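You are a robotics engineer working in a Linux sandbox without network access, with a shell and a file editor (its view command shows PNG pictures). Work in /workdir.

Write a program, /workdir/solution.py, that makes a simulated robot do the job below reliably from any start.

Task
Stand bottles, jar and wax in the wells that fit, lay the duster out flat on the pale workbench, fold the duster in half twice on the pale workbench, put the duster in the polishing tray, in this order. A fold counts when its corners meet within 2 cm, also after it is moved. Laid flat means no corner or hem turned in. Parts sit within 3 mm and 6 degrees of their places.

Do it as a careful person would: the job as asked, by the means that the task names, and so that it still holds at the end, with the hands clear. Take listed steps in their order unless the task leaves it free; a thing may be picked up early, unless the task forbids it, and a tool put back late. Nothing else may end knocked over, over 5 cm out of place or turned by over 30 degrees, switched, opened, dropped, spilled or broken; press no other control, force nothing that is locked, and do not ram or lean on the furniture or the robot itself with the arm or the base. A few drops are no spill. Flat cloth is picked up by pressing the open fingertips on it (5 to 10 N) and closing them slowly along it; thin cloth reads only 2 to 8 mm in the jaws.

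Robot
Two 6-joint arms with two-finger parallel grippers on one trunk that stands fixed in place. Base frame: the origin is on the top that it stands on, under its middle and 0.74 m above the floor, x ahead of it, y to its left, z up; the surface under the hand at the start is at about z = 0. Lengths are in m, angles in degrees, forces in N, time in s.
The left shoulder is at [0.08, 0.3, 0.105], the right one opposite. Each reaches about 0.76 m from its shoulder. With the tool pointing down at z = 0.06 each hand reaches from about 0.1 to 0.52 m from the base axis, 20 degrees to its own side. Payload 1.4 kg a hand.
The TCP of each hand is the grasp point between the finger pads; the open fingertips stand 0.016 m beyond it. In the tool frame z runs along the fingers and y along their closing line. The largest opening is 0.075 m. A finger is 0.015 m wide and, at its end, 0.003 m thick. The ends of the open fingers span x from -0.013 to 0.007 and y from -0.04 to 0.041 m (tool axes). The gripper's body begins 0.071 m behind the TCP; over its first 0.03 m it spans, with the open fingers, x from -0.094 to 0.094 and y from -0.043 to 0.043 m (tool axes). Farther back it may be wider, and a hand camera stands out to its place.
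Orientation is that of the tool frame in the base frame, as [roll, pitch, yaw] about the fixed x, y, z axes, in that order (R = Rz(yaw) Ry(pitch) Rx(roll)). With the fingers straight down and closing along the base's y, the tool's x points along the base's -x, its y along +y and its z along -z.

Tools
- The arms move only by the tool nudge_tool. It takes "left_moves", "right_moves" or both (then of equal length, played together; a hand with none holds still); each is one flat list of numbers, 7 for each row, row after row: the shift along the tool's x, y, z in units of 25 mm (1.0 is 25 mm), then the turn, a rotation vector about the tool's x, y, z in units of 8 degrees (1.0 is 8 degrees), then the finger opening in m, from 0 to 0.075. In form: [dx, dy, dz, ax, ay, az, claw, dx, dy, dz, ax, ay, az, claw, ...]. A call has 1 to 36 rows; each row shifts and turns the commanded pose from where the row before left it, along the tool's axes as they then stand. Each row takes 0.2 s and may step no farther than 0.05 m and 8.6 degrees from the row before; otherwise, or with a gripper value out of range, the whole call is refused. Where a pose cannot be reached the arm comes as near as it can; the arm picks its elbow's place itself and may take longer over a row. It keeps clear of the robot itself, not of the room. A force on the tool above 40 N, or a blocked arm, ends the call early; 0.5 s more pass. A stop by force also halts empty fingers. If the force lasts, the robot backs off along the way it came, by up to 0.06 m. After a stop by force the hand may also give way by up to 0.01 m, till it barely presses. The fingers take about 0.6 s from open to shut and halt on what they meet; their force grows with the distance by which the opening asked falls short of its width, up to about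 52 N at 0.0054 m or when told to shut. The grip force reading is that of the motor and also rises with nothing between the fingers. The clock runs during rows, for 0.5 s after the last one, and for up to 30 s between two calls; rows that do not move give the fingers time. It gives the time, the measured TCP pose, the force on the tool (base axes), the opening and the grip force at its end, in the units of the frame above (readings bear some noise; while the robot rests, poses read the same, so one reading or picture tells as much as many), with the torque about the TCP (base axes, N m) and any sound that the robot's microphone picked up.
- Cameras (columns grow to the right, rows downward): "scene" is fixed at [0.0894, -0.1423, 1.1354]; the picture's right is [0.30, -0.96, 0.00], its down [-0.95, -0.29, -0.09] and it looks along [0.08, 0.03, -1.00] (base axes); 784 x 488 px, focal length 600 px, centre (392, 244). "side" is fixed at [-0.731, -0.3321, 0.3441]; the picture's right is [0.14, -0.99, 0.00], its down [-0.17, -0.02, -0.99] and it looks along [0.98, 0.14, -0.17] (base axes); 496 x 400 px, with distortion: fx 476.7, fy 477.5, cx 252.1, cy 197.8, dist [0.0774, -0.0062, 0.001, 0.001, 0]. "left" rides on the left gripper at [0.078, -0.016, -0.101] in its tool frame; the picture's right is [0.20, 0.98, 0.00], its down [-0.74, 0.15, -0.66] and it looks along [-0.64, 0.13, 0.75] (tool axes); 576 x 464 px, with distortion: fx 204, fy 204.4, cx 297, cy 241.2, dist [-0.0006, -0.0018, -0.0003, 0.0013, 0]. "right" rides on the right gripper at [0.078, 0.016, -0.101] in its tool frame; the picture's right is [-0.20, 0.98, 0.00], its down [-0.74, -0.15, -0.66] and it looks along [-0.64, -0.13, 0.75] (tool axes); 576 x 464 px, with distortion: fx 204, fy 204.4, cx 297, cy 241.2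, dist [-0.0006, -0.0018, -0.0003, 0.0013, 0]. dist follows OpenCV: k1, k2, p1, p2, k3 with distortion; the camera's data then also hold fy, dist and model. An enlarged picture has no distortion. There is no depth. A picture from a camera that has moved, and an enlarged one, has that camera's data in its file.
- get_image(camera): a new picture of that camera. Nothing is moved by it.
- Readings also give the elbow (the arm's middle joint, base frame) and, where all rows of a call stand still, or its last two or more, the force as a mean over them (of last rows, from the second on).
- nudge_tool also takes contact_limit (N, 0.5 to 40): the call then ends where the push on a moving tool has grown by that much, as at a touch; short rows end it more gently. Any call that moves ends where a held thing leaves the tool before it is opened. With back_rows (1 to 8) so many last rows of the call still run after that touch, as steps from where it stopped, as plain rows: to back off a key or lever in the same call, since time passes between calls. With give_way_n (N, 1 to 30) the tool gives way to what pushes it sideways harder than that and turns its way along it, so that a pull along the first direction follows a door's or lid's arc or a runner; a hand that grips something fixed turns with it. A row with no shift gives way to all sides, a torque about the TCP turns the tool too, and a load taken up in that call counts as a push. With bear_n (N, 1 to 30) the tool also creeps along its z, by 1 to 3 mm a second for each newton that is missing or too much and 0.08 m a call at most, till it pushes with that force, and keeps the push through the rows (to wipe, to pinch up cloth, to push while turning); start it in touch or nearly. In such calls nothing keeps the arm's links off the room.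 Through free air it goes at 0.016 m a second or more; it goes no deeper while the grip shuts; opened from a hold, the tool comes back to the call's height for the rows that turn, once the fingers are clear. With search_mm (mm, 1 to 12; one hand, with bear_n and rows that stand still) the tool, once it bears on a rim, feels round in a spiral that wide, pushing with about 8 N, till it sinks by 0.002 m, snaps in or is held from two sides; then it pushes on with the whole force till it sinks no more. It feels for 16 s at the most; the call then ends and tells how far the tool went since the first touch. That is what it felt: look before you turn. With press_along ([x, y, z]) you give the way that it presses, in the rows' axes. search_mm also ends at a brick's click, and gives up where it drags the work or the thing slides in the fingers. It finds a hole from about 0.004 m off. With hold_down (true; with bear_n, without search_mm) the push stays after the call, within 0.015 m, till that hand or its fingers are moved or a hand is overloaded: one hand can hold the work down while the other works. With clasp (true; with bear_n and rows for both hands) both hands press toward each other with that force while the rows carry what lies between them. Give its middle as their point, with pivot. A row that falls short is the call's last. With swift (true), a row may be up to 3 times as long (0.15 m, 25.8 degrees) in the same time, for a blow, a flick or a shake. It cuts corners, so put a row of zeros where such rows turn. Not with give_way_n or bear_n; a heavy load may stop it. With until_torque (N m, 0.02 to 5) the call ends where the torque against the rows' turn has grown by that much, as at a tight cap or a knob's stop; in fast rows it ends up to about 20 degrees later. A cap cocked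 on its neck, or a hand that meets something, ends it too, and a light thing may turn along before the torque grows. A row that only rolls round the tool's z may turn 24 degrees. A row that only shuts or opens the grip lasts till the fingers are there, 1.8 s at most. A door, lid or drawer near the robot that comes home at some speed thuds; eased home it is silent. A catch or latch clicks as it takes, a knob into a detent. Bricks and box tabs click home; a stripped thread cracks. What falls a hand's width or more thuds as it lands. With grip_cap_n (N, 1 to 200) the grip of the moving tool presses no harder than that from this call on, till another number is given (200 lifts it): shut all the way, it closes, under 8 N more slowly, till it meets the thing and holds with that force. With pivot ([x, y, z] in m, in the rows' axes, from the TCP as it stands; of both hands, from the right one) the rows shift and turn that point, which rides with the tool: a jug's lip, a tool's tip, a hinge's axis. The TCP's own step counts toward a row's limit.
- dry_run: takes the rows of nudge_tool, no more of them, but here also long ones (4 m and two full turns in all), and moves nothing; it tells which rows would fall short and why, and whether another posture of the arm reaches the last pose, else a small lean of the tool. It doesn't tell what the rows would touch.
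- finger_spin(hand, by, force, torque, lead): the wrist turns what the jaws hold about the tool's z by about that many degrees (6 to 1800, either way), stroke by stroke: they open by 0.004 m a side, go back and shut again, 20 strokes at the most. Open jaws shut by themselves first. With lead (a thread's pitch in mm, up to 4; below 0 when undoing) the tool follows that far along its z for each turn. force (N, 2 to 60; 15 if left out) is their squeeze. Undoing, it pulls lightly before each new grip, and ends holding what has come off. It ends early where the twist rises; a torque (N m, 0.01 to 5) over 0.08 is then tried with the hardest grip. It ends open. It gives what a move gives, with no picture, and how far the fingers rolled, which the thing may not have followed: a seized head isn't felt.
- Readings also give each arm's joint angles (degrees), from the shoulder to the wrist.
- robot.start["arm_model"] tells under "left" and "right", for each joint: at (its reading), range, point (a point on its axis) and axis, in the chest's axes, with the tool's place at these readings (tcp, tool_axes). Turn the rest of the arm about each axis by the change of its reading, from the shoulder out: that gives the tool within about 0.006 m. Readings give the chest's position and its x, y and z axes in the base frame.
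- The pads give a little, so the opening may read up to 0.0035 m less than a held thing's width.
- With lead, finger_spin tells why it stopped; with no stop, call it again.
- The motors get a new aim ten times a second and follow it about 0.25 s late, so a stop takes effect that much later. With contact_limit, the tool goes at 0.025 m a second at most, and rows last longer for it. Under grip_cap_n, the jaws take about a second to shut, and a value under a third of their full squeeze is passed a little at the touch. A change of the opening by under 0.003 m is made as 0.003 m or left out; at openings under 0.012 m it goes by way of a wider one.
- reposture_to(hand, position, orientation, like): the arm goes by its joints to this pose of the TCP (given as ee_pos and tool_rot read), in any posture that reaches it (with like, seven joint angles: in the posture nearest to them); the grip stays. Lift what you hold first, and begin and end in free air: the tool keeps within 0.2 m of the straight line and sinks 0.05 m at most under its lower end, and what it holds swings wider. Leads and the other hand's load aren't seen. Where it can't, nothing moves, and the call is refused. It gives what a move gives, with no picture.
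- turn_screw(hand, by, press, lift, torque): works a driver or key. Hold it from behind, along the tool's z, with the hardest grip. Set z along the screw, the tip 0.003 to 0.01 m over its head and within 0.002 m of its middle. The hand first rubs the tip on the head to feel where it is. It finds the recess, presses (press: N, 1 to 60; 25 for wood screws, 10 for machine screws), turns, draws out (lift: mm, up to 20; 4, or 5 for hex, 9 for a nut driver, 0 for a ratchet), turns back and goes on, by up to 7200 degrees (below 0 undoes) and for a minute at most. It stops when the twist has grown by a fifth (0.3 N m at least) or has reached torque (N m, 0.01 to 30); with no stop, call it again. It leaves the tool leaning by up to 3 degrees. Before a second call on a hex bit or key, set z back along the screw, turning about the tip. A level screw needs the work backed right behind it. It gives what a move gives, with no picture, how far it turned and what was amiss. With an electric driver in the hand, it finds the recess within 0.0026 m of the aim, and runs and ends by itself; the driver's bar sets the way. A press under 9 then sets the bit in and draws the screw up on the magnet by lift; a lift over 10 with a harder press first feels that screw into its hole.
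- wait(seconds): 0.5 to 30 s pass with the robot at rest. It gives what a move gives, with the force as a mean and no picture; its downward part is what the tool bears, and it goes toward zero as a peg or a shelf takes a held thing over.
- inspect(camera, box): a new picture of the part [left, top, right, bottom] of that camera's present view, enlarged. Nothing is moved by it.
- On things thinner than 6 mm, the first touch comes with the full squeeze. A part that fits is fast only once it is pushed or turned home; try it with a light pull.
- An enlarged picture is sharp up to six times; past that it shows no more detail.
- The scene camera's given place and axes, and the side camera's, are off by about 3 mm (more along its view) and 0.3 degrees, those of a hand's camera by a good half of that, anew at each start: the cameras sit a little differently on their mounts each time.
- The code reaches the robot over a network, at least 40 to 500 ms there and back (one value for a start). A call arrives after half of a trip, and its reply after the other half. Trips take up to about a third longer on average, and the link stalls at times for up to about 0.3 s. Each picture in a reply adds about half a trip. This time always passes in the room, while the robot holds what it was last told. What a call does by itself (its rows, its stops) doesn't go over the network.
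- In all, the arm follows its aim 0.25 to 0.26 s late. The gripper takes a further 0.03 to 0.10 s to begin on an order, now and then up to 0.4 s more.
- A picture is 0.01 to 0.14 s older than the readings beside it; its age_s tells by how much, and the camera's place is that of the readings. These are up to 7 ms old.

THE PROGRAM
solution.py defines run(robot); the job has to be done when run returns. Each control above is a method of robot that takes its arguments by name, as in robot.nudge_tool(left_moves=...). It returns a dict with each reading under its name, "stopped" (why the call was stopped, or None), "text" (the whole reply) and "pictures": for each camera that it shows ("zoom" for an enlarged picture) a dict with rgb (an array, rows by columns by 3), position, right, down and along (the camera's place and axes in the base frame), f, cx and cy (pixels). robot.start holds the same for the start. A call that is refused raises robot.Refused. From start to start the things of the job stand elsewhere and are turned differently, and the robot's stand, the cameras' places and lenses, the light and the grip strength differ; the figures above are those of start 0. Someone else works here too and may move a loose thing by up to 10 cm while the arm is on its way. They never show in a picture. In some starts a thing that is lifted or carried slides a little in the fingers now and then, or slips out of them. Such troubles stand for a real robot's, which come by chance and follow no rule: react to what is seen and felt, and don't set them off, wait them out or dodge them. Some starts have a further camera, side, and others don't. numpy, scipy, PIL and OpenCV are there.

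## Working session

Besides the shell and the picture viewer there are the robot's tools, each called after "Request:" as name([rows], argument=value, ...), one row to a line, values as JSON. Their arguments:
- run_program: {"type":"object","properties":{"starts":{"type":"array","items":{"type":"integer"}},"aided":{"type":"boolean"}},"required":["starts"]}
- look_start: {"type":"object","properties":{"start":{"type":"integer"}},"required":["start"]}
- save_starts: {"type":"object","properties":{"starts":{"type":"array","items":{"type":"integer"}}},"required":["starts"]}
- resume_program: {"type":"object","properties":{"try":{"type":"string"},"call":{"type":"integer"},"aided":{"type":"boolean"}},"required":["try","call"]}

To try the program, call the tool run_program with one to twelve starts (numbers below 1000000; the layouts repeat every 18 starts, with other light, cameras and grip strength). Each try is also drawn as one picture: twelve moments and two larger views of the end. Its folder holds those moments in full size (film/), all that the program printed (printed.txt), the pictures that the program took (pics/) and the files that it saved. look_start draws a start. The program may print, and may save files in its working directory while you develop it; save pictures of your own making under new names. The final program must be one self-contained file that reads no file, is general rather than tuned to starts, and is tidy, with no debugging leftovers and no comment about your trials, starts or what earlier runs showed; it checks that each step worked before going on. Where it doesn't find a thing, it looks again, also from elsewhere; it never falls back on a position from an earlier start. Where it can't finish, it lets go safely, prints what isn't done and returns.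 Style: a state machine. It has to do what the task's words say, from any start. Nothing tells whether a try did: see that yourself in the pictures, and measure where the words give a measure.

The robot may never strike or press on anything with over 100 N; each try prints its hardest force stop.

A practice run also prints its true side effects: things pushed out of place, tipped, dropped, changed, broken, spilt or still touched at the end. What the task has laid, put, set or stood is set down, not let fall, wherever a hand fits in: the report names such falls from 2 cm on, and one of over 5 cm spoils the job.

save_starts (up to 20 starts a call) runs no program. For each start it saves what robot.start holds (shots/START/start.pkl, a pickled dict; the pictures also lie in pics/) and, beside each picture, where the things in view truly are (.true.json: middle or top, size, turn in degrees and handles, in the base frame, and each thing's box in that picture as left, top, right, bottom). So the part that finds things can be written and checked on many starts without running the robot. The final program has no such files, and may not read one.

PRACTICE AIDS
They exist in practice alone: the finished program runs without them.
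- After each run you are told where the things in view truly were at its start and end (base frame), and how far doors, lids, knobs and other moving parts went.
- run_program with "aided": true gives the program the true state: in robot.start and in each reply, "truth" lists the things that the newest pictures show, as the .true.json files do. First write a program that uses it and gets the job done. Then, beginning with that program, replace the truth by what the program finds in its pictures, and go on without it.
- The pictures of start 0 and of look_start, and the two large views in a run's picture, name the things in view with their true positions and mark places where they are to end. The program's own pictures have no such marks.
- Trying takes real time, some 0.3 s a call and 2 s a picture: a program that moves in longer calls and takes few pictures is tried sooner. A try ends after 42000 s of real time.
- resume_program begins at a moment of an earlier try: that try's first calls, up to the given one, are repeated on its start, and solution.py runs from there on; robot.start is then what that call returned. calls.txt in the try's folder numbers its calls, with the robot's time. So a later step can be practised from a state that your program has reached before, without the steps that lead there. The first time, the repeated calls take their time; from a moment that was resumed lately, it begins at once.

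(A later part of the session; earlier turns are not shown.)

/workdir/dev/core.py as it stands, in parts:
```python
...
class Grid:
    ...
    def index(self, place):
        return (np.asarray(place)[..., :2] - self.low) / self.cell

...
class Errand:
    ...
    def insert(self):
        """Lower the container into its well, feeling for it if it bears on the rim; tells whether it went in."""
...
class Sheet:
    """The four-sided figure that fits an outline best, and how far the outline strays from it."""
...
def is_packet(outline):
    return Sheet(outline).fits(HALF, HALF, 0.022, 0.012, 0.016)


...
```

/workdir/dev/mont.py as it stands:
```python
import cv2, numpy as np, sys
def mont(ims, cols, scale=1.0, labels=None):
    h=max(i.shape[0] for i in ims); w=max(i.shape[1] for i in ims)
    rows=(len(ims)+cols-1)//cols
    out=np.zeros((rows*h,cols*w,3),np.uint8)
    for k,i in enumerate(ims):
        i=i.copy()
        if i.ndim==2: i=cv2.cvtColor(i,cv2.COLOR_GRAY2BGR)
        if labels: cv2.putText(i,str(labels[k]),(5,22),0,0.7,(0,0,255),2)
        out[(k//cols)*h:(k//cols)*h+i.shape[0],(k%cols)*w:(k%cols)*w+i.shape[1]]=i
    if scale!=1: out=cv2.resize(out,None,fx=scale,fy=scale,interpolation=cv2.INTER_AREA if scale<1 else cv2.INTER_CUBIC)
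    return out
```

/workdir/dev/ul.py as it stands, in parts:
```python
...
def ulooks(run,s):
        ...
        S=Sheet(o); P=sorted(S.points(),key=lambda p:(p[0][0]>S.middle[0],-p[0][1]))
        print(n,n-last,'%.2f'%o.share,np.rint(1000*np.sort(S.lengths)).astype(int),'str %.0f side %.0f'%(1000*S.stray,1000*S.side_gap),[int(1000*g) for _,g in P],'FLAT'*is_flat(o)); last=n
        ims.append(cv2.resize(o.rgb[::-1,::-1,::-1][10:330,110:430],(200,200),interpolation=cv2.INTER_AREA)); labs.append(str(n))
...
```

View /workdir/view/m.png

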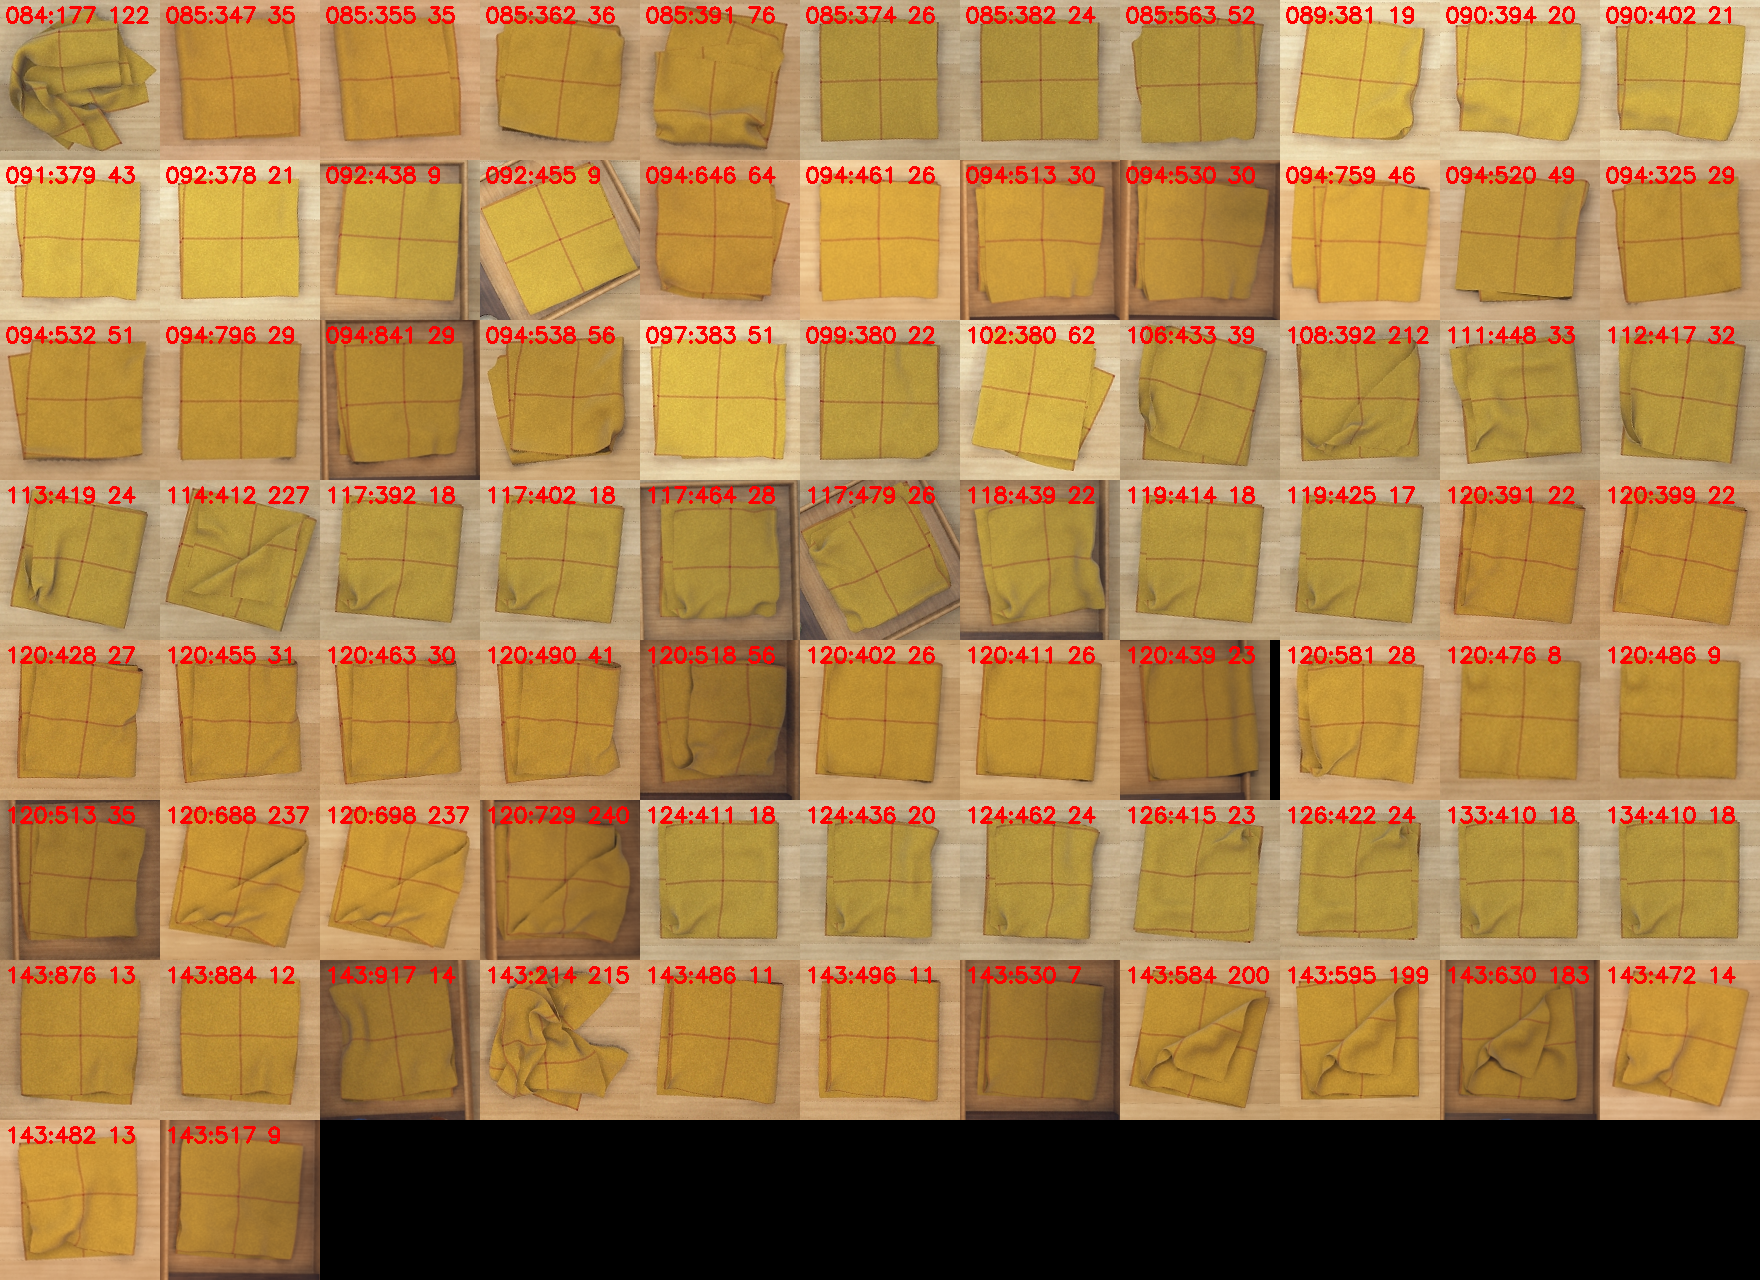

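```bash
cd /workdir; sed -i "s/'FLAT'\*is_flat(o)/'FLAT'*int(is_flat(o))/" dev/ul.py; dev/py dev/ul.py 146 45 200 1300 8
```

```text
249 249 0.20 [103 159 178 224] str 24 side 19 [11, 13, 22, 10] 
285 36 0.59 [144 287 357 359] str 15 side 7 [0, 14, 1, 1] 
306 21 0.63 [155 295 353 378] str 18 side 10 [13, 6, 2, 5] 
330 24 0.83 [291 318 334 349] str 12 side 2 [4, 5, 3, 2] 
358 28 0.90 [305 345 351 356] str 13 side 10 [2, 3, 1, 2] 
386 28 0.89 [313 322 354 354] str 19 side 4 [2, 3, 12, 1] 
414 28 0.94 [333 341 352 353] str 12 side 4 [11, 2, 2, 5] 
426 12 0.95 [337 341 352 352] str 10 side 4 [10, 2, 2, 5] 
451 25 0.60 [223 229 339 349] str 73 side 5 [2, 21, 0, 221] 
479 28 0.93 [338 342 344 349] str 13 side 2 [2, 15, 2, 0] 
489 10 0.93 [340 341 344 349] str 14 side 3 [2, 18, 2, 0] 
513 24 0.53 [190 192 346 348] str 7 side 4 [3, 3, 10, 8] 
539 26 0.96 [342 349 350 351] str 7 side 2 [5, 2, 3, 3] 
563 24 0.63 [225 229 347 353] str 14 side 9 [3, 9, 5, 0] 
589 26 0.94 [342 344 345 349] str 19 side 7 [0, 15, 4, 2] 
598 9 0.95 [340 341 352 354] str 22 side 6 [0, 16, 2, 1] 
621 23 0.51 [175 196 342 352] str 15 side 3 [4, 3, 5, 1] 
648 27 0.96 [345 347 349 352] str 14 side 5 [7, 3, 2, 11] 
661 13 0.96 [345 347 349 352] str 14 side 5 [7, 3, 2, 4] FLAT
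662 1 0.96 [345 347 349 351] str 14 side 5 [7, 2, 2, 4] FLAT
681 19 0.49 [171 176 352 354] str 7 side 2 [4, 2, 3, 3] 
693 12 0.46 [172 175 324 326] str 66 side 66 [1, 3, 0, 3] 
736 43 0.20 [147 162 167 183] str 14 side 10 [2, 33, 2, 1] 
741 5 0.24 [169 174 176 179] str 23 side 7 [2, 16, 4, 5] 
742 1 0.24 [169 175 175 179] str 23 side 7 [3, 16, 4, 5] 
768 26 0.20 [145 156 162 177] str 11 side 8 [4, 3, 4, 6] 
793 25 0.25 [114 189 198 271] str 49 side 31 [1, 2, 9, 17] 
824 31 0.33 [ 74 263 271 298] str 40 side 18 [218, 3, 3, 3] 
853 29 0.35 [ 13 296 314 316] str 35 side 15 [0, 5, 68, 1] 
879 26 0.44 [144 239 264 311] str 30 side 9 [156, 3, 4, 20] 
904 25 0.74 [279 299 303 359] str 43 side 18 [2, 3, 0, 3] 
927 23 0.60 [222 228 323 359] str 18 side 8 [0, 8, 8, 13] 
954 27 0.89 [294 349 351 352] str 12 side 6 [17, 8, 2, 1] 
979 25 0.63 [243 249 301 344] str 29 side 7 [8, 13, 16, 47] 
1007 28 0.95 [343 345 351 351] str 17 side 3 [6, 17, 3, 1] 
1018 11 0.95 [343 345 351 351] str 17 side 3 [6, 15, 2, 0] 
1040 22 0.56 [191 219 345 348] str 15 side 9 [8, 3, 20, 0] 
1066 26 0.96 [340 349 350 352] str 15 side 2 [6, 3, 0, 13] 
1078 12 0.96 [340 349 350 352] str 10 side 2 [6, 3, 0, 7] 
1101 23 0.58 [207 210 348 351] str 19 side 5 [0, 16, 5, 1] 
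1127 26 0.95 [339 347 348 351] str 18 side 1 [4, 5, 1, 3] 
1149 22 0.57 [207 209 347 350] str 23 side 5 [3, 1, 1, 8] 
1173 24 0.94 [337 348 349 350] str 21 side 3 [6, 4, 4, 13] 
1185 12 0.95 [336 348 348 351] str 11 side 2 [6, 5, 4, 5] 
1209 24 0.63 [223 233 346 348] str 17 side 4 [4, 9, 3, 6] 
1233 24 0.95 [346 348 349 350] str 15 side 6 [1, 2, 3, 4] 
1234 1 0.95 [346 348 349 350] str 15 side 6 [1, 2, 3, 4] 
1235 1 0.95 [346 348 349 350] str 15 side 6 [1, 2, 3, 4] FLAT
1236 1 0.95 [346 348 349 350] str 15 side 6 [1, 2, 3, 4] 
1237 1 0.95 [346 348 349 350] str 15 side 6 [1, 2, 3, 4] 
1238 1 0.95 [346 348 349 350] str 15 side 6 [1, 2, 3, 4] 
1239 1 0.95 [346 348 349 350] str 14 side 6 [1, 2, 3, 4] FLAT
1240 1 0.95 [346 348 349 350] str 15 side 6 [1, 2, 4, 4] 
1241 1 0.95 [346 348 349 350] str 15 side 6 [1, 2, 4, 4] 
1242 1 0.95 [346 348 349 350] str 15 side 6 [1, 2, 3, 4] 
1243 1 0.95 [346 348 349 350] str 15 side 6 [1, 2, 3, 4] 
1267 24 0.53 [182 196 345 348] str 25 side 8 [11, 3, 6, 2] 
1293 26 0.95 [338 346 348 354] str 22 side 4 [12, 2, 2, 15] 
```

View /workdir/view/m.png

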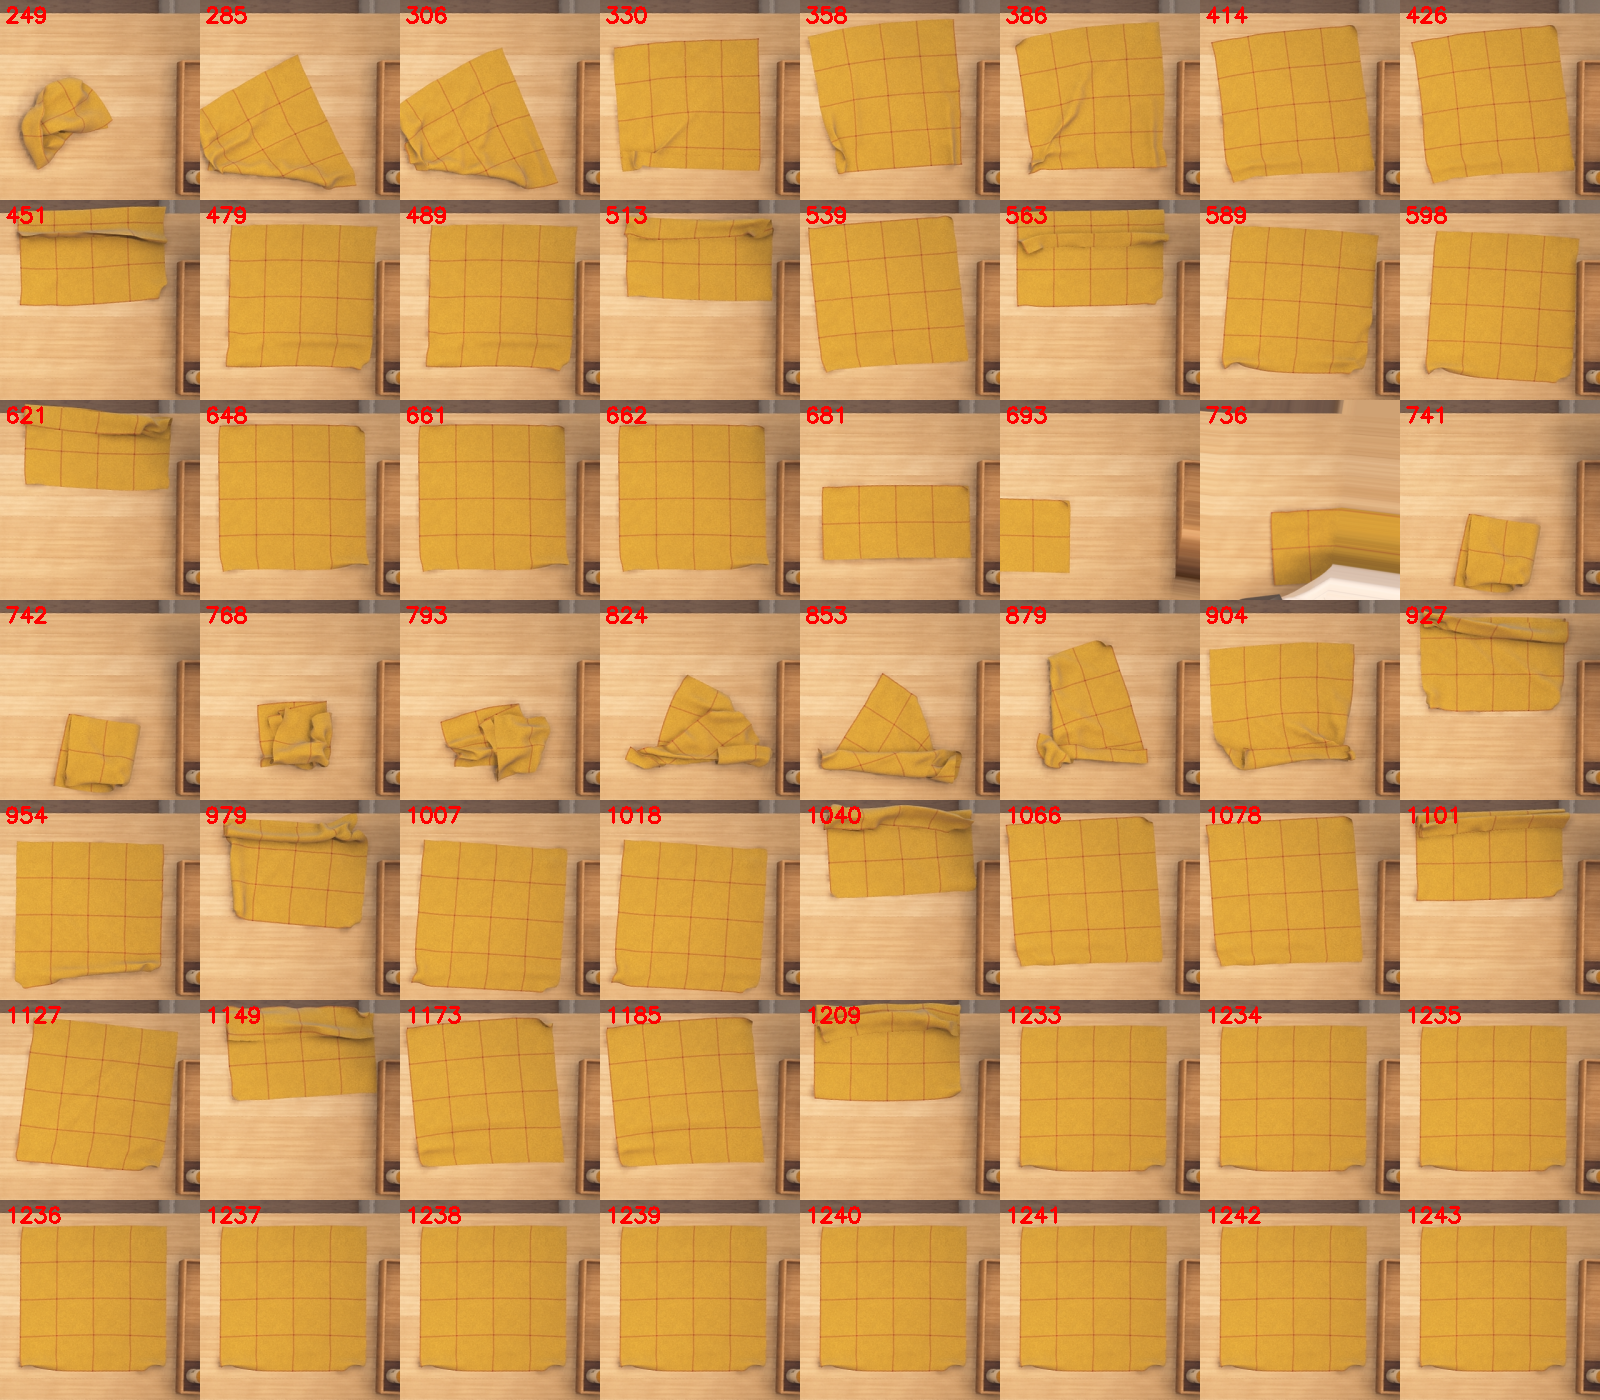

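```bash
cd /workdir; cat dev/sq.py dev/cs.py; ls -d runs/14[2-4]_* | tr '\n' ' '; python3 dev/sq.py 143 2>&1 | cut -c1-420 | head -40
```

```text
"""compact sequence of the cloth stages"""
import sys,re
run=sys.argv[1]
for s in sys.argv[2].split(','):
    out=[]; last=None
    for l in open(f'/workdir/runs/{run}_start{s}/log.txt'):
        m=re.match(r'(\d+) see (\S+) (\S+) top (\S+) share (\S+) (\S+) stray (\d+) \S+ whole (\d) (.*)',l)
        if m:
            C=eval(m[2]); g=eval(m[9]); t=f"{m[1]}:{m[5][1:] if m[5][0]=='0' else m[5]}"
            if float(m[5])>0.9: t+=f"{m[6]}s{m[7]}z{max(c[2] for c in C)}"
            elif state in('fold_again',): t+=f"{m[6]}s{m[7]}g{sorted(g)[:2]}".replace(' ','')
            elif state in('bring_tray','stow_duster','return_tray'): t+=f"{m[6]}s{m[7]}g{max(g)}"
            if m[8]=='0': t+='(part)'
            if t.split(':',1)[1]!=last: out.append(t)
            last=t.split(':',1)[1]
        m=re.match(r'\d+ == (\w+)',l)
        if m:
            state=m[1]
            if state not in('spread_duster','stand_containers','survey','calibrate'): out.append('<'+state.split('_')[0]+('2' if state=='fold_again' else '')+'>')
        m=re.match(r'\d+ +(inward|outward) (True|False)? ?span (\S+)',l)
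        if m: out.append({'True':'G','False':'i',None:'O'}[m[2]]+m[3][2:4])
        if re.match(r'\d+ take HEM',l): out.append('h')
        if re.match(r'\d+ toss',l): out.append('T')
        if re.match(r'\d+ wipe',l): out.append('W')
        m=re.search(r"XX \w+\('(.*?)'\)",l)
        if m and state!='stand_containers': out.append('X('+' '.join(m[1].split()[1:4])+')')
    print('##',s,' '.join(out))
"""corner states over a run: gap of each true corner from the square that fits the outline, and its height"""
import sys,re,json,glob,os
import numpy as np,cv2
run=sys.argv[1]
def ideal(C):
    # square of side .356 fitted robustly to the true corners
    best=None
    S=np.array([[0,0],[1,0],[1,1],[0,1]])*352.-176
    for mir in(1,-1):
        P=S*[1,mir]; w=np.ones(4)
        for _ in range(20):
            pc=(P*w[:,None]).sum(0)/w.sum(); cc=(C[:,:2]*w[:,None]).sum(0)/w.sum()
            z=((C[:,0]-cc[0]+1j*(C[:,1]-cc[1]))*np.conj(P[:,0]-pc[0]+1j*(P[:,1]-pc[1]))*w).sum(); z/=abs(z)
            Q=(P[:,0]-pc[0]+1j*(P[:,1]-pc[1]))*z+cc[0]+1j*cc[1]; d=abs(Q-(C[:,0]+1j*C[:,1])); w=1/(d+3)**2
        if best is None or d.sum()<best[0].sum(): best=d,mir
    return best
for s in sys.argv[2].split(','):
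    print('##',s); act=[]
    for l in open(f'/workdir/runs/{run}_start{s}/log.txt'):
        m=re.match(r'(\d+) see (\S+) (\S+) top (\S+) share (\S+) (\S+) stray (\d+)',l)
        if m and float(m[5])>0.85:
            C=np.array(eval(m[2]),float); d,mir=ideal(C); near=np.argsort(C[:,0])[:2]
            t=' '.join(('n' if k in near else 'F')+f'{d[k]:3.0f}/{C[k,2]:<2.0f}' for k in range(4))
            if act and not(act==['W'] and t==last): print(f"{m[1]:>4} {'+' if mir>0 else '-'} {t} s{m[7]:<2} {m[3]}",' '.join(act[-6:]))
            act=[]; last=t
        m=re.match(r'\d+ take (HEM)?(.*)',l)
        if m: act.append(('h' if m[1] else 't')+','.join(c for c in re.findall(r"'c(\d:\d+)'",m[2])))
        m=re.match(r'\d+ +(inward|outward) (True|False)? ?span (\S+)',l)
        if m: act.append({'True':'G','False':'i',None:'O'}[m[2]])
        if re.match(r'\d+ wipe',l): act.append('W')
        if 'XX' in l and act: act.append('X')
runs/142_start9 runs/143_start18 runs/143_start19 runs/143_start20 runs/143_start21 runs/143_start23 runs/143_start25 runs/143_start26 runs/143_start28 runs/143_start32 runs/143_start35 runs/143_start40 runs/143_start48 runs/144_start0 Traceback (most recent call last):
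  File "/workdir/dev/sq.py", line 4, in <module>
    for s in sys.argv[2].split(','):
             ~~~~~~~~^^^
IndexError: list index out of range
```

```bash
cd /workdir; dev/py dev/ul.py 146 44 200 2400 8 | awk '{print}' | cut -c1-70 | paste - - | column -t -s$'\t' | head -70
```

```text
bash: column: command not found
```

```bash
cd /workdir; python3 dev/sq.py 143 18,19,20,21,23,25,28,32,35,40,48 | sed 's/\[[0-9,]*\]s/s/g; s/ [0-9]*:/ /g' | cut -c1-900
```

```text
## 18 <park> <fetch> .17 T .26 X(pinch took no) .29 G32 .40 i29 .82 G27 .79 O30 .66 h G33 .97s14z1 W .97s15z1 W .97s14z1 W .97s15z1 W .97s13z1 G32 .98s13z1 W .98s13z1 W .98s13z1 G33 .98s14z1 W .98s13z1 W .98s14z1 O30 .74 h G32 .96s12z4 W W .96s12z4 G28 .92s15z1 G26 .88 O34 .72 h G29 .90 O33 .62 h G31 .71 O33 .62 h G31 .97s9z3 W .97s8z2 <fold> .97s7z2 <check> .50 <fold2> .50s5g[2,10] <fold2> .50s5g[3,10] <stow> .25s6g12 <stow> .25s5g12 <return> .24s27g13 <park>
## 19 <park> <fetch> .23 T .21 i18 .41 i23 .64 G26 .80 G28 .81 G30 .94s15z7 W W W .91s10z5 G33 .98s7z5 <fold> .98s8z5 <check> .49 <fold2> .49s3g[2,9] <fold2> .49s6g[2,8] <fold2> .49s4g[2,9] <fold2> .49s4g[2,9] <fold2> .49s5g[2,9] <fold2> .49s4g[2,9] <fold2> <fold2> <fold2> <fold2> <fold2> .49s4g[2,9] <fold2> .49s3g[2,9] <fold2> .49s5g[2,8] <fold2> .49s4g[2,9] <fold2> .49s4g[2,9] <fold2> .49s4g[2,9] <fold2> .49s4g[2,9] <fold2> .49s4g[2,9] <fold2> .48s5g[3,9] <fold2> .49s4g[5,10]
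## 20 <park> <fetch> .26 T .23 G37 .42 X(pinch took no) .44 i25 .56 i29 .85 G35 .53 G26 .75 G29 .98s6z2 <fold> <check> .50 <fold2> .49s7g[4,6] <fold2> .49s8g[4,6] <stow> .25s7g10 <stow> .25s7g10 <return> <fetch> .24 T i24 i15 .43 i30 .44 i26 .86 O34 .63(part) h G33 .51 X(pinch took no) .95s8z10 G30
## 21 <park> <fetch> .11 T .31 i13 .56 G29 .93s10z2 O31 .74 h G33 .96s10z2 W .96s9z2 W O34 .74 h G32 .97s8z6 <fold> <check> .49 <fold2> .49s5g[4,12] <fold2> .49s6g[4,11] <fold2> .50s4g[3,9] <fold2> .49s4g[3,7] <fold2> .49s4g[3,7] <fold2> .50s5g[3,8] <stow> .25s7g199 <stow> .25s8g198 <return> <fetch> .23 T .19 i24 .35 i27 .81 O33 .72 h G33
## 23 <park> <fetch> .13 T .28 G26 .66 G26 .83 O31 .53 h G33 .98s7z6 <fold> .98s7z6 <check> .49 <fold2> .50s6g[2,10](part) .50(part) i34 .89 G34 G34 O34 .53 h G34 .97s10z14 W .97s8z11 <fold> <check> .48 <fold2> .49s5g[4,9](part) .49(part) i34 .45 G36 .89 O34 .53 h G34 .95s14z3 W .95s12z2 W .95s12z2 G28 .94s13z13 W .94s11z11 W W .94s15z12 W .94s18z12 W
## 25 <park> <fetch> .15 T .17 X(pinch took no) .18 G37 .38 i27 .68 i24 .72 O28 .64 G28 .83 O31 .45 G29 .91s16z24 X(pinch took no) .88 G30 .91s12z20 G28 .91s20z10 X(pinch took no) .90 O31 .72 G28 .92s13z24 O30 .70 G30 .95s20z16 W .96s19z12 W .96s14z16 W X(pinch took no) .92s16z15 W .92s14z15 W X(pinch took no) .93s15z15 W W .93s15z15 W .93s15z14 W .93s15z15 O30 .72 h G31 .90 O34 .72 h G30
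## 28 <park> <fetch> .17(part) T .23 i21 .30 i15 .47 i23 .61 i24 .82 G29 .97s13z9 W .97s13z9 W X(pinch took no) .94s17z10 W .94s16z10 W .94s16z10 W .94s16z9 W .94s16z8 O32 .63 h G34 .97s7z10 O34 .62 h G33 .98s10z8 O34 .63 h G33 .97s16z8 W .97s12z8 W .97s12z8 O37 .22 X(pinch took no) .24 i21 .66 i28 .88 O33 .60 h G33 .96s12z4 W .96s11z4 W .96s11z4 O34 .62 h G33 .96s11z8 W W .96s11z8 O34 .63 h G33
## 32 <park> <fetch> .23 T .24 i36 .33 G35 .50 i23 .72 O29 .63 G26 .85 G30 .96s7z1 <fold> .96s8z1 <check> .50 <fold2> .50s4g[4,8](part) .50(part) i33 .89 G33 O34 .74 h G33 .98s6z4 <fold> <check> .50 <fold2> .50s4g[3,4](part) .50(part) i34 .53 G34 .51 G36 .44 i24 .49 i27
## 35 <park> <fetch> .15 T .31 i19 .43 i33 .88 G32 G32 G33 O32 .73 h G32 .97s8z2 W <fold> <check> .49 <fold2> .49s5g[1,9] <fold2> .49s5g[1,8] <stow> .24s5g13 <stow> .24s5g12 <return> <fetch> .24 T .32 G31 .49 G33 .48 i24 .73 X(pinch took no) .72 G27 .87 G30
## 40 <park> <fetch> .08 T .20 i22 .33 G37 X(right hand cannot) i25 .42 i20 .66 i26 .52 i23 .59 i21 .56 i25 .69 i26 .81 O33 .61 h G32 .96s15z13 W .96s16z13 W O34 .62 h X(pinch took no) .61 G30 .97s10z17 W .98s8z15 <fold> .98s8z15 <check> .49 <fold2> .49s4g[11,15] <fold2> .49s7g[11,15] <fold2> .49s5g[11,15](part) .49(part) i34 .89 i27 .68 i27 .73 X(pinch took no) .74 X(pinch took no) .73 O29
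## 48 <park> <fetch> .15 T .18 i14 .21 i16 .26 G27 .75 O28 .62 G26 .81 G30 .92s29z9 O34 .72 h G32 .96s15z7 W .96s15z7 W W .96s16z7 W G26 .94s17z1 W .94s17z1 W .95s18z1 W .95s17z1 W O33 .75 h G31 .94s20z1 W .95s18z1 W .95s18z1 O33 .71 G30 .97s25z1 W W W W O32 .73 G32 .93s16z5 W .93s16z5 W .93s16z5 X(pinch took no) .91s17z5 O32 .68 h G30 .93s18z4 W .94s20z4 W
```

```bash
cd /workdir; dev/py dev/ul.py 146 44 200 2400 8 > /tmp/u44.txt; awk '$3>0.92' /tmp/u44.txt | cut -c1-70
```

```text
521 26 0.93 [333 344 350 351] str 21 side 2 [17, 2, 5, 3] 
531 10 0.95 [342 345 350 350] str 11 side 2 [15, 1, 6, 3] 
542 11 0.95 [342 345 349 351] str 12 side 2 [15, 1, 5, 4] 
592 25 0.98 [348 350 351 355] str 11 side 3 [3, 1, 5, 4] FLAT
593 1 0.98 [348 350 351 355] str 11 side 3 [3, 2, 5, 4] FLAT
1754 25 0.96 [340 349 350 353] str 11 side 3 [1, 6, 2, 4] 
1802 24 0.94 [328 349 350 351] str 10 side 2 [4, 3, 2, 1] 
1985 26 0.94 [329 349 350 352] str 14 side 5 [1, 10, 5, 8] 
1994 9 0.94 [330 348 350 352] str 14 side 5 [1, 10, 5, 8] 
2040 24 0.97 [343 352 353 353] str 13 side 2 [5, 13, 2, 2] 
2051 11 0.97 [343 352 353 353] str 12 side 2 [5, 13, 1, 2] 
2070 19 0.94 [327 349 351 352] str 28 side 4 [8, 1, 2, 1] 
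2091 21 0.93 [319 348 350 357] str 20 side 7 [10, 3, 3, 1] 
2092 1 0.93 [319 348 350 358] str 27 side 7 [11, 3, 2, 1] 
2139 26 0.93 [328 331 350 351] str 20 side 5 [0, 16, 5, 3] 
2149 10 0.93 [328 331 351 351] str 20 side 5 [0, 16, 6, 3] 
2308 26 0.94 [325 351 353 353] str 23 side 5 [0, 5, 4, 4] 
2355 25 0.97 [346 348 350 353] str 14 side 2 [3, 11, 1, 2] 
```

View /workdir/view/m.png

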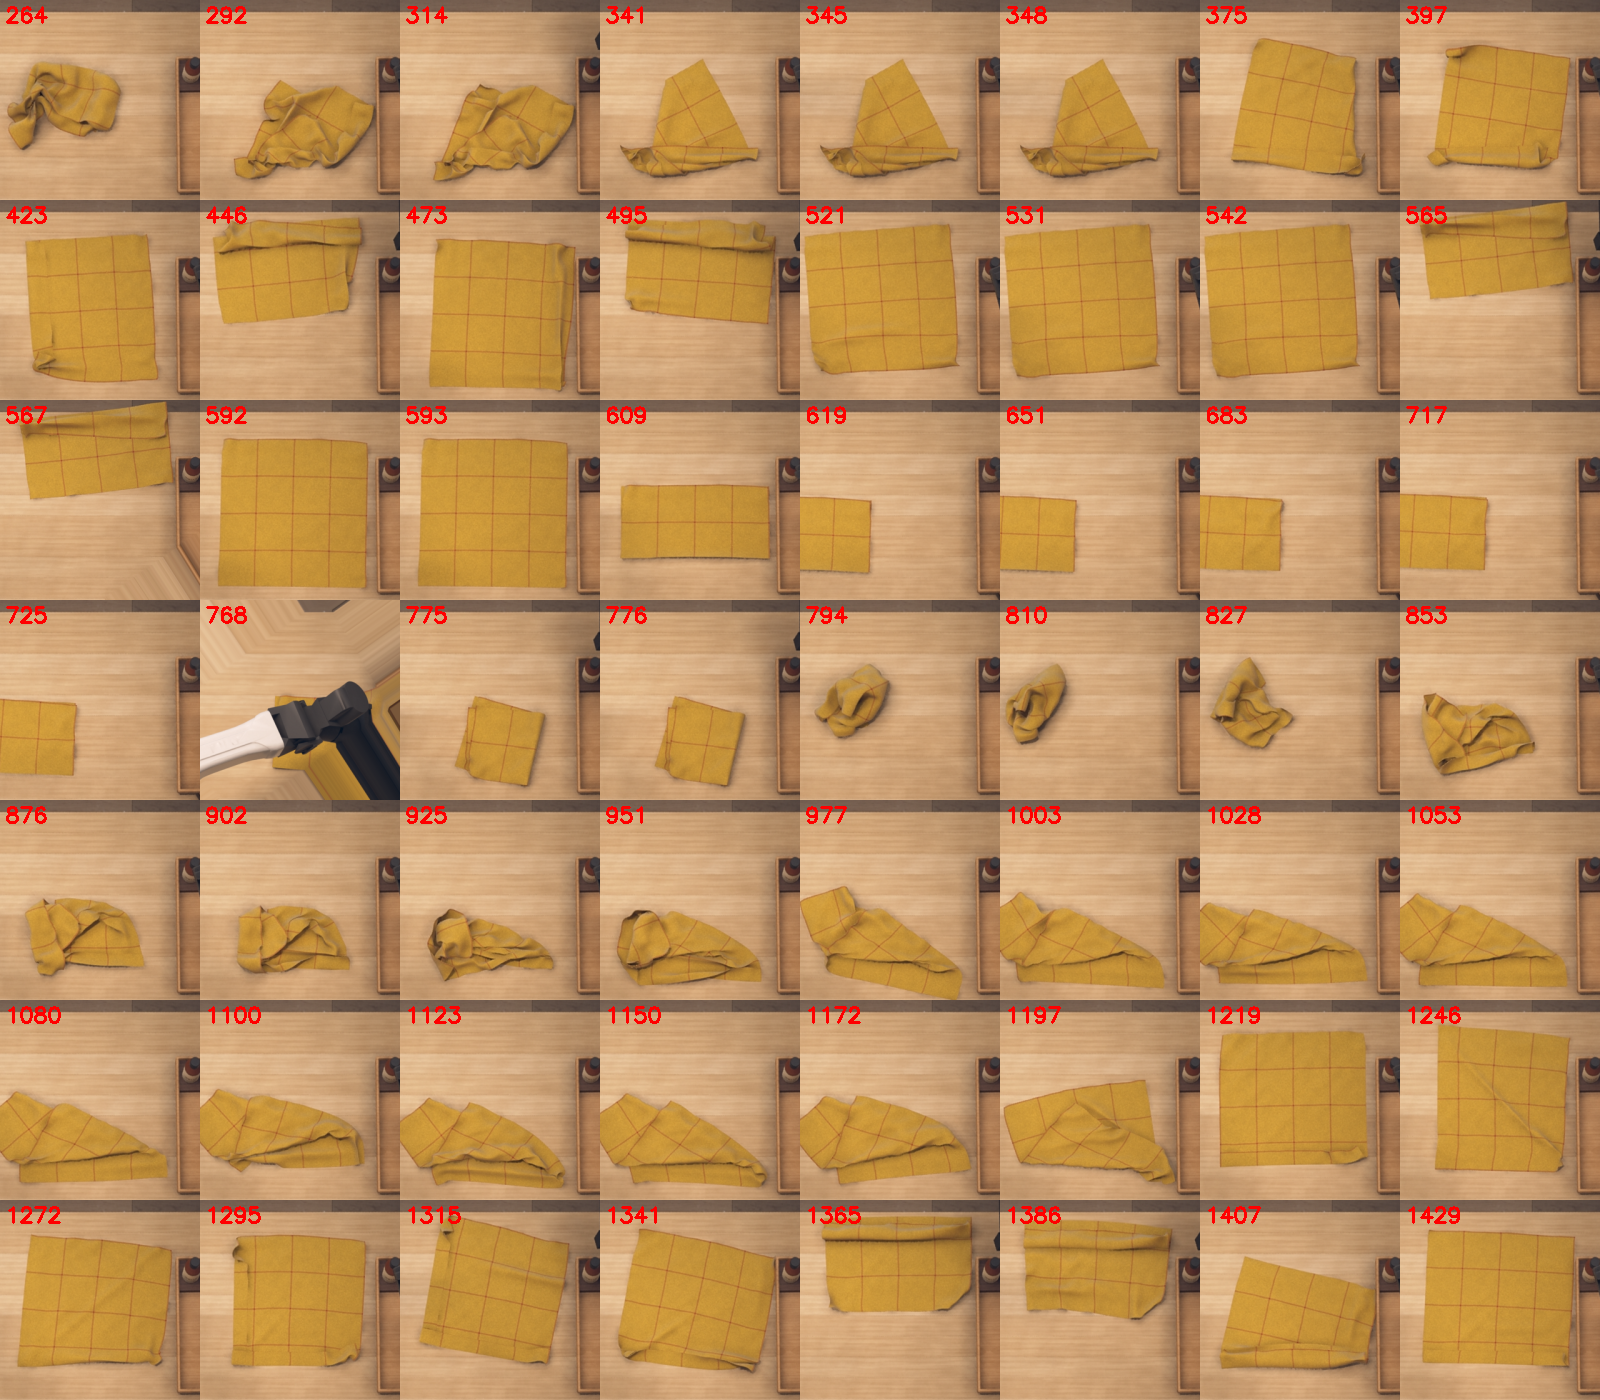

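```bash
cd /workdir; cat > dev/um.py <<'E'
"""montage of an unaided run's pictures: run cols height start:lo-hi ..."""
import sys,glob,os; sys.path.insert(0,'/workdir/dev')
from mont import *
run,cols,h=sys.argv[1],int(sys.argv[2]),int(sys.argv[3]); fs=[];labs=[]
num=lambda f:int(os.path.basename(f).split('_')[0])
for a in sys.argv[4:]:
    s,ps=a.split(':')
    for p in ps.split(','):
        lo,hi=map(int,(p+'-'+p).split('-')[:2]); got=[f for f in sorted(glob.glob(f'/workdir/runs/{run}_start{s}/pics/*.png'),key=num) if lo<=num(f)<=hi]
        fs+=got; labs+=[s+':'+os.path.basename(f)[:-4] for f in got]
ims=[cv2.imread(f) for f in fs]; ims=[cv2.resize(i,(int(i.shape[1]*h/i.shape[0]),h),interpolation=cv2.INTER_AREA) for i in ims]
cv2.imwrite('/workdir/view/m.png',mont(ims,cols,1,labs)); print(labs)
E
python3 dev/um.py 146 5 230 44:619-775 45:693-741
```

```text
['44:619_zoom', '44:628_zoom', '44:631_zoom', '44:634_zoom', '44:651_zoom', '44:660_zoom', '44:663_zoom', '44:677_zoom', '44:683_zoom', '44:693_zoom', '44:696_zoom', '44:699_zoom', '44:717_zoom', '44:725_zoom', '44:734_zoom', '44:737_zoom', '44:740_zoom', '44:753_zoom', '44:760_left', '44:768_zoom', '44:770_right', '44:775_zoom', '45:693_zoom', '45:705_zoom', '45:718_zoom', '45:725_left', '45:736_zoom', '45:741_zoom']
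```

View /workdir/view/m.png

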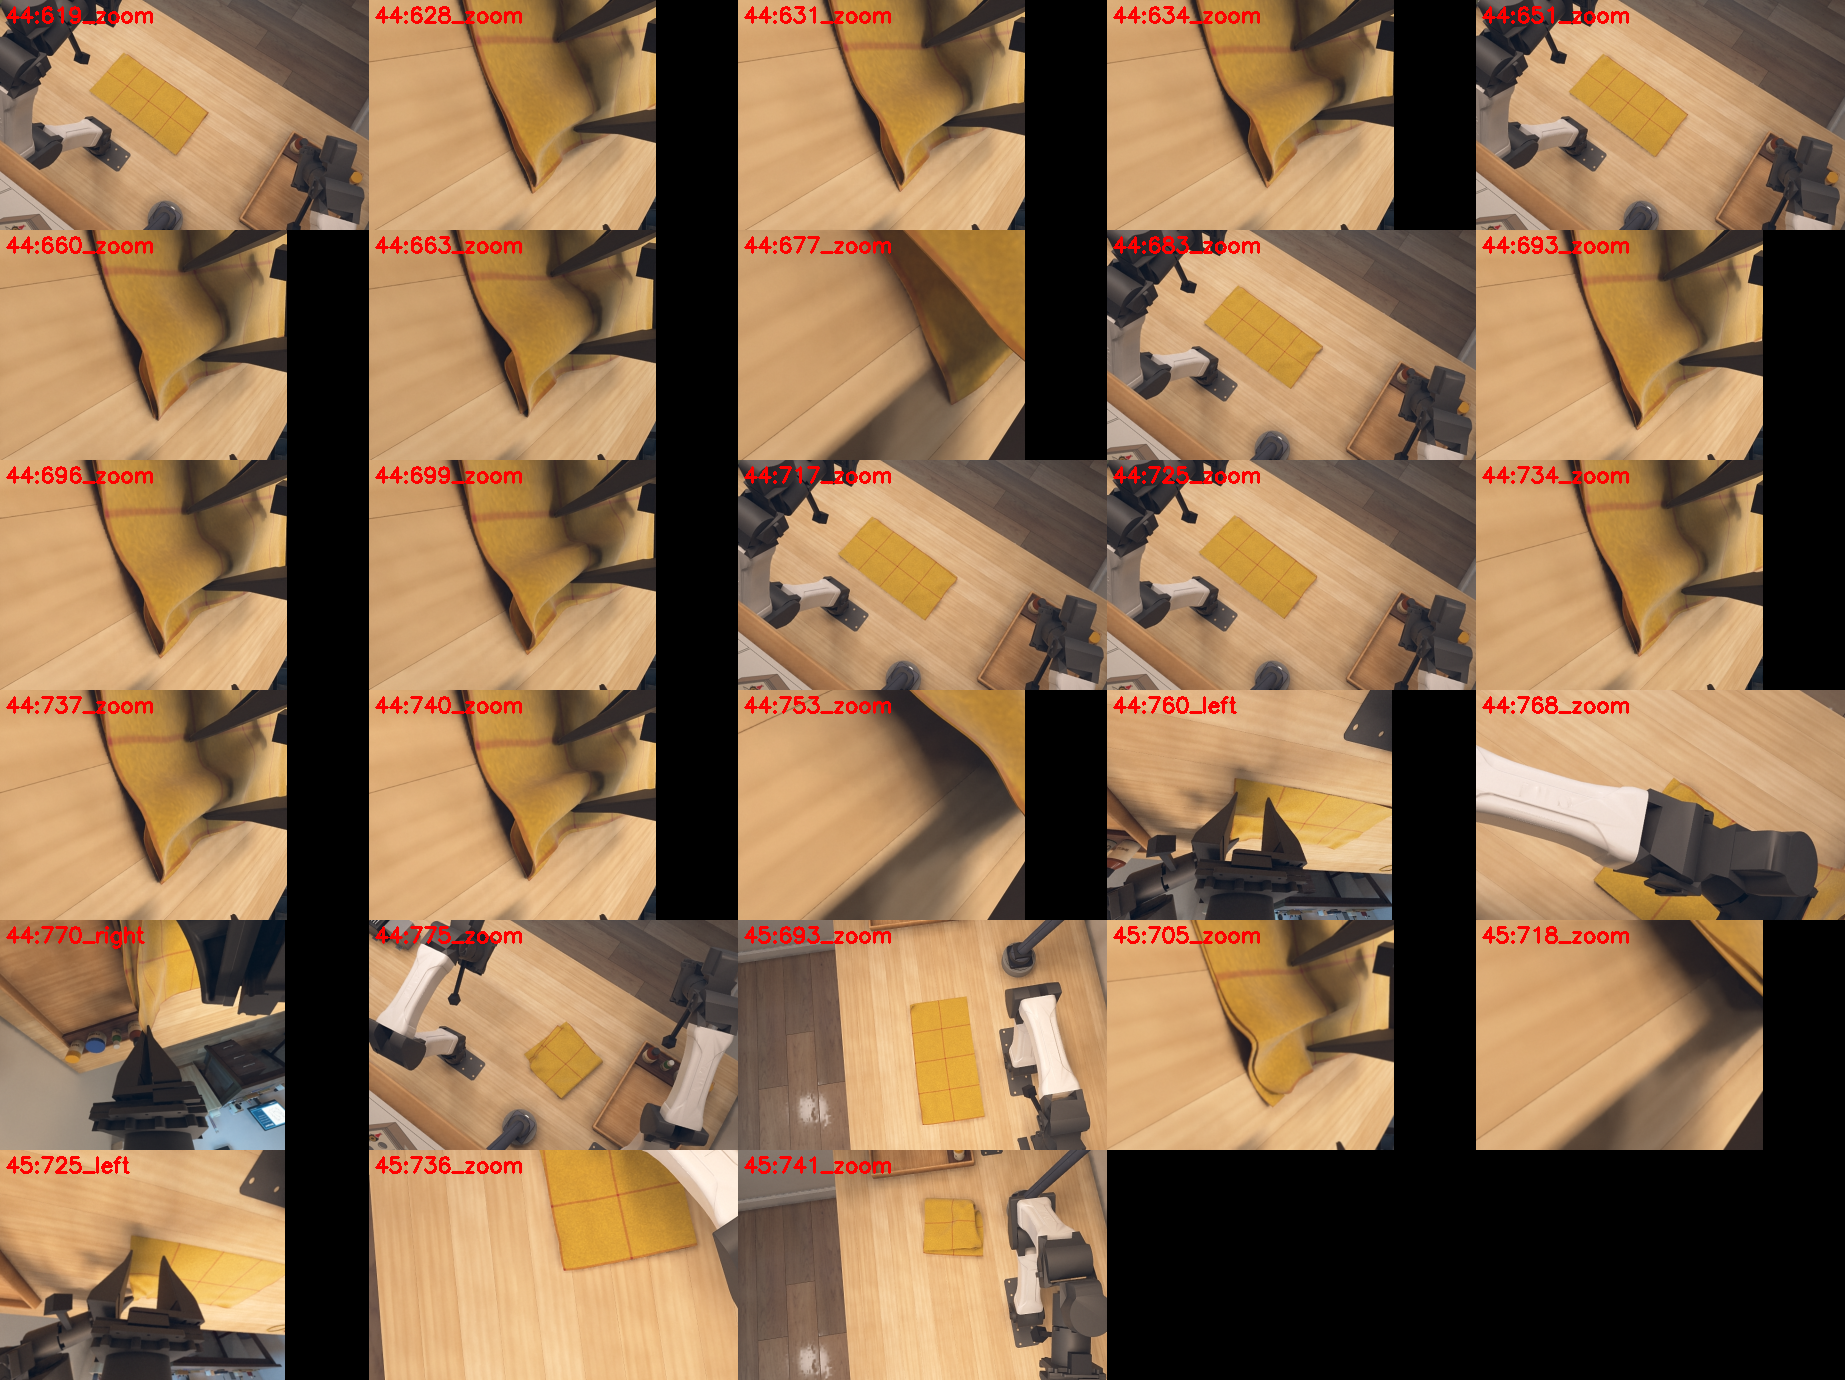

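```bash
cd /workdir; cat > dev/t46.py <<'E'
from ul import *
ims=[];labs=[]
for s in(44,45):
    for n,o in ulooks('146',s):
        S=Sheet(o)
        if 0.22<o.share<0.29 and S.lengths.min()>0.15 and S.lengths.max()<0.21:
            c=o.grid.index(o.middle).astype(int); im=o.rgb[max(c[0]-85,0):c[0]+85,c[1]-85:c[1]+85][::-1,::-1,::-1]
            ims.append(cv2.resize(im,(340,340))); labs.append(f'{s}:{n}'); print(s,n,np.rint(1000*S.lengths),'%.0f'%(1000*S.stray),is_packet(o))
cv2.imwrite('/workdir/view/m.png',mont(ims,4,1,labs))
E
dev/py dev/t46.py; dev/py dev/ul.py 146 45 1300 2400 8 | cut -c1-70 | awk '$3>0.92 || ($3>.45 && $3<.5 )'; dev/py dev/t46.py >/dev/null
```

```text
44 775 [175. 175. 192. 177.] 17 False
44 776 [175. 175. 192. 177.] 17 False
45 741 [169. 176. 179. 174.] 23 False
45 742 [169. 175. 179. 175.] 23 False
45 2159 [178. 175. 176. 177.] 4 True
45 2169 [175. 176. 178. 177.] 4 True
45 2213 [175. 180. 176. 178.] 7 True
45 2214 [176. 180. 176. 178.] 7 True
45 2216 [175. 180. 177. 178.] 7 True
1306 1306 0.95 [338 346 348 354] str 22 side 4 [12, 2, 2, 14] 
1316 10 0.95 [338 346 348 354] str 14 side 4 [12, 2, 2, 13] 
1428 25 0.98 [347 350 353 354] str 15 side 2 [4, 16, 1, 0] 
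1438 10 0.98 [347 350 353 354] str 15 side 2 [4, 17, 1, 0] 
1488 26 0.97 [341 350 351 354] str 11 side 2 [6, 3, 3, 10] 
1503 15 0.97 [341 351 351 354] str 9 side 2 [6, 3, 3, 7] 
1603 28 0.97 [347 347 351 353] str 24 side 2 [2, 26, 4, 3] 
1616 13 0.97 [347 347 351 353] str 23 side 2 [2, 24, 4, 3] 
1661 24 0.96 [343 347 350 351] str 23 side 3 [0, 3, 1, 23] 
1673 12 0.96 [343 348 350 351] str 15 side 3 [0, 3, 1, 14] 
1686 13 0.96 [343 347 351 351] str 15 side 3 [0, 3, 0, 15] 
1736 27 0.93 [338 344 348 349] str 26 side 4 [0, 23, 0, 2] 
1749 13 0.94 [337 344 350 351] str 26 side 4 [0, 25, 0, 4] 
2030 29 0.94 [340 341 344 353] str 11 side 4 [5, 16, 4, 1] 
2042 12 0.94 [340 341 344 353] str 9 side 4 [5, 14, 4, 1] 
2089 26 0.96 [345 348 349 350] str 10 side 2 [4, 2, 1, 6] FLAT
2090 1 0.96 [346 348 348 350] str 9 side 2 [4, 2, 1, 6] FLAT
2105 15 0.49 [174 176 350 354] str 4 side 2 [2, 3, 1, 0] 
2116 11 0.46 [171 176 328 329] str 35 side 35 [3, 2, 0, 1] 
```

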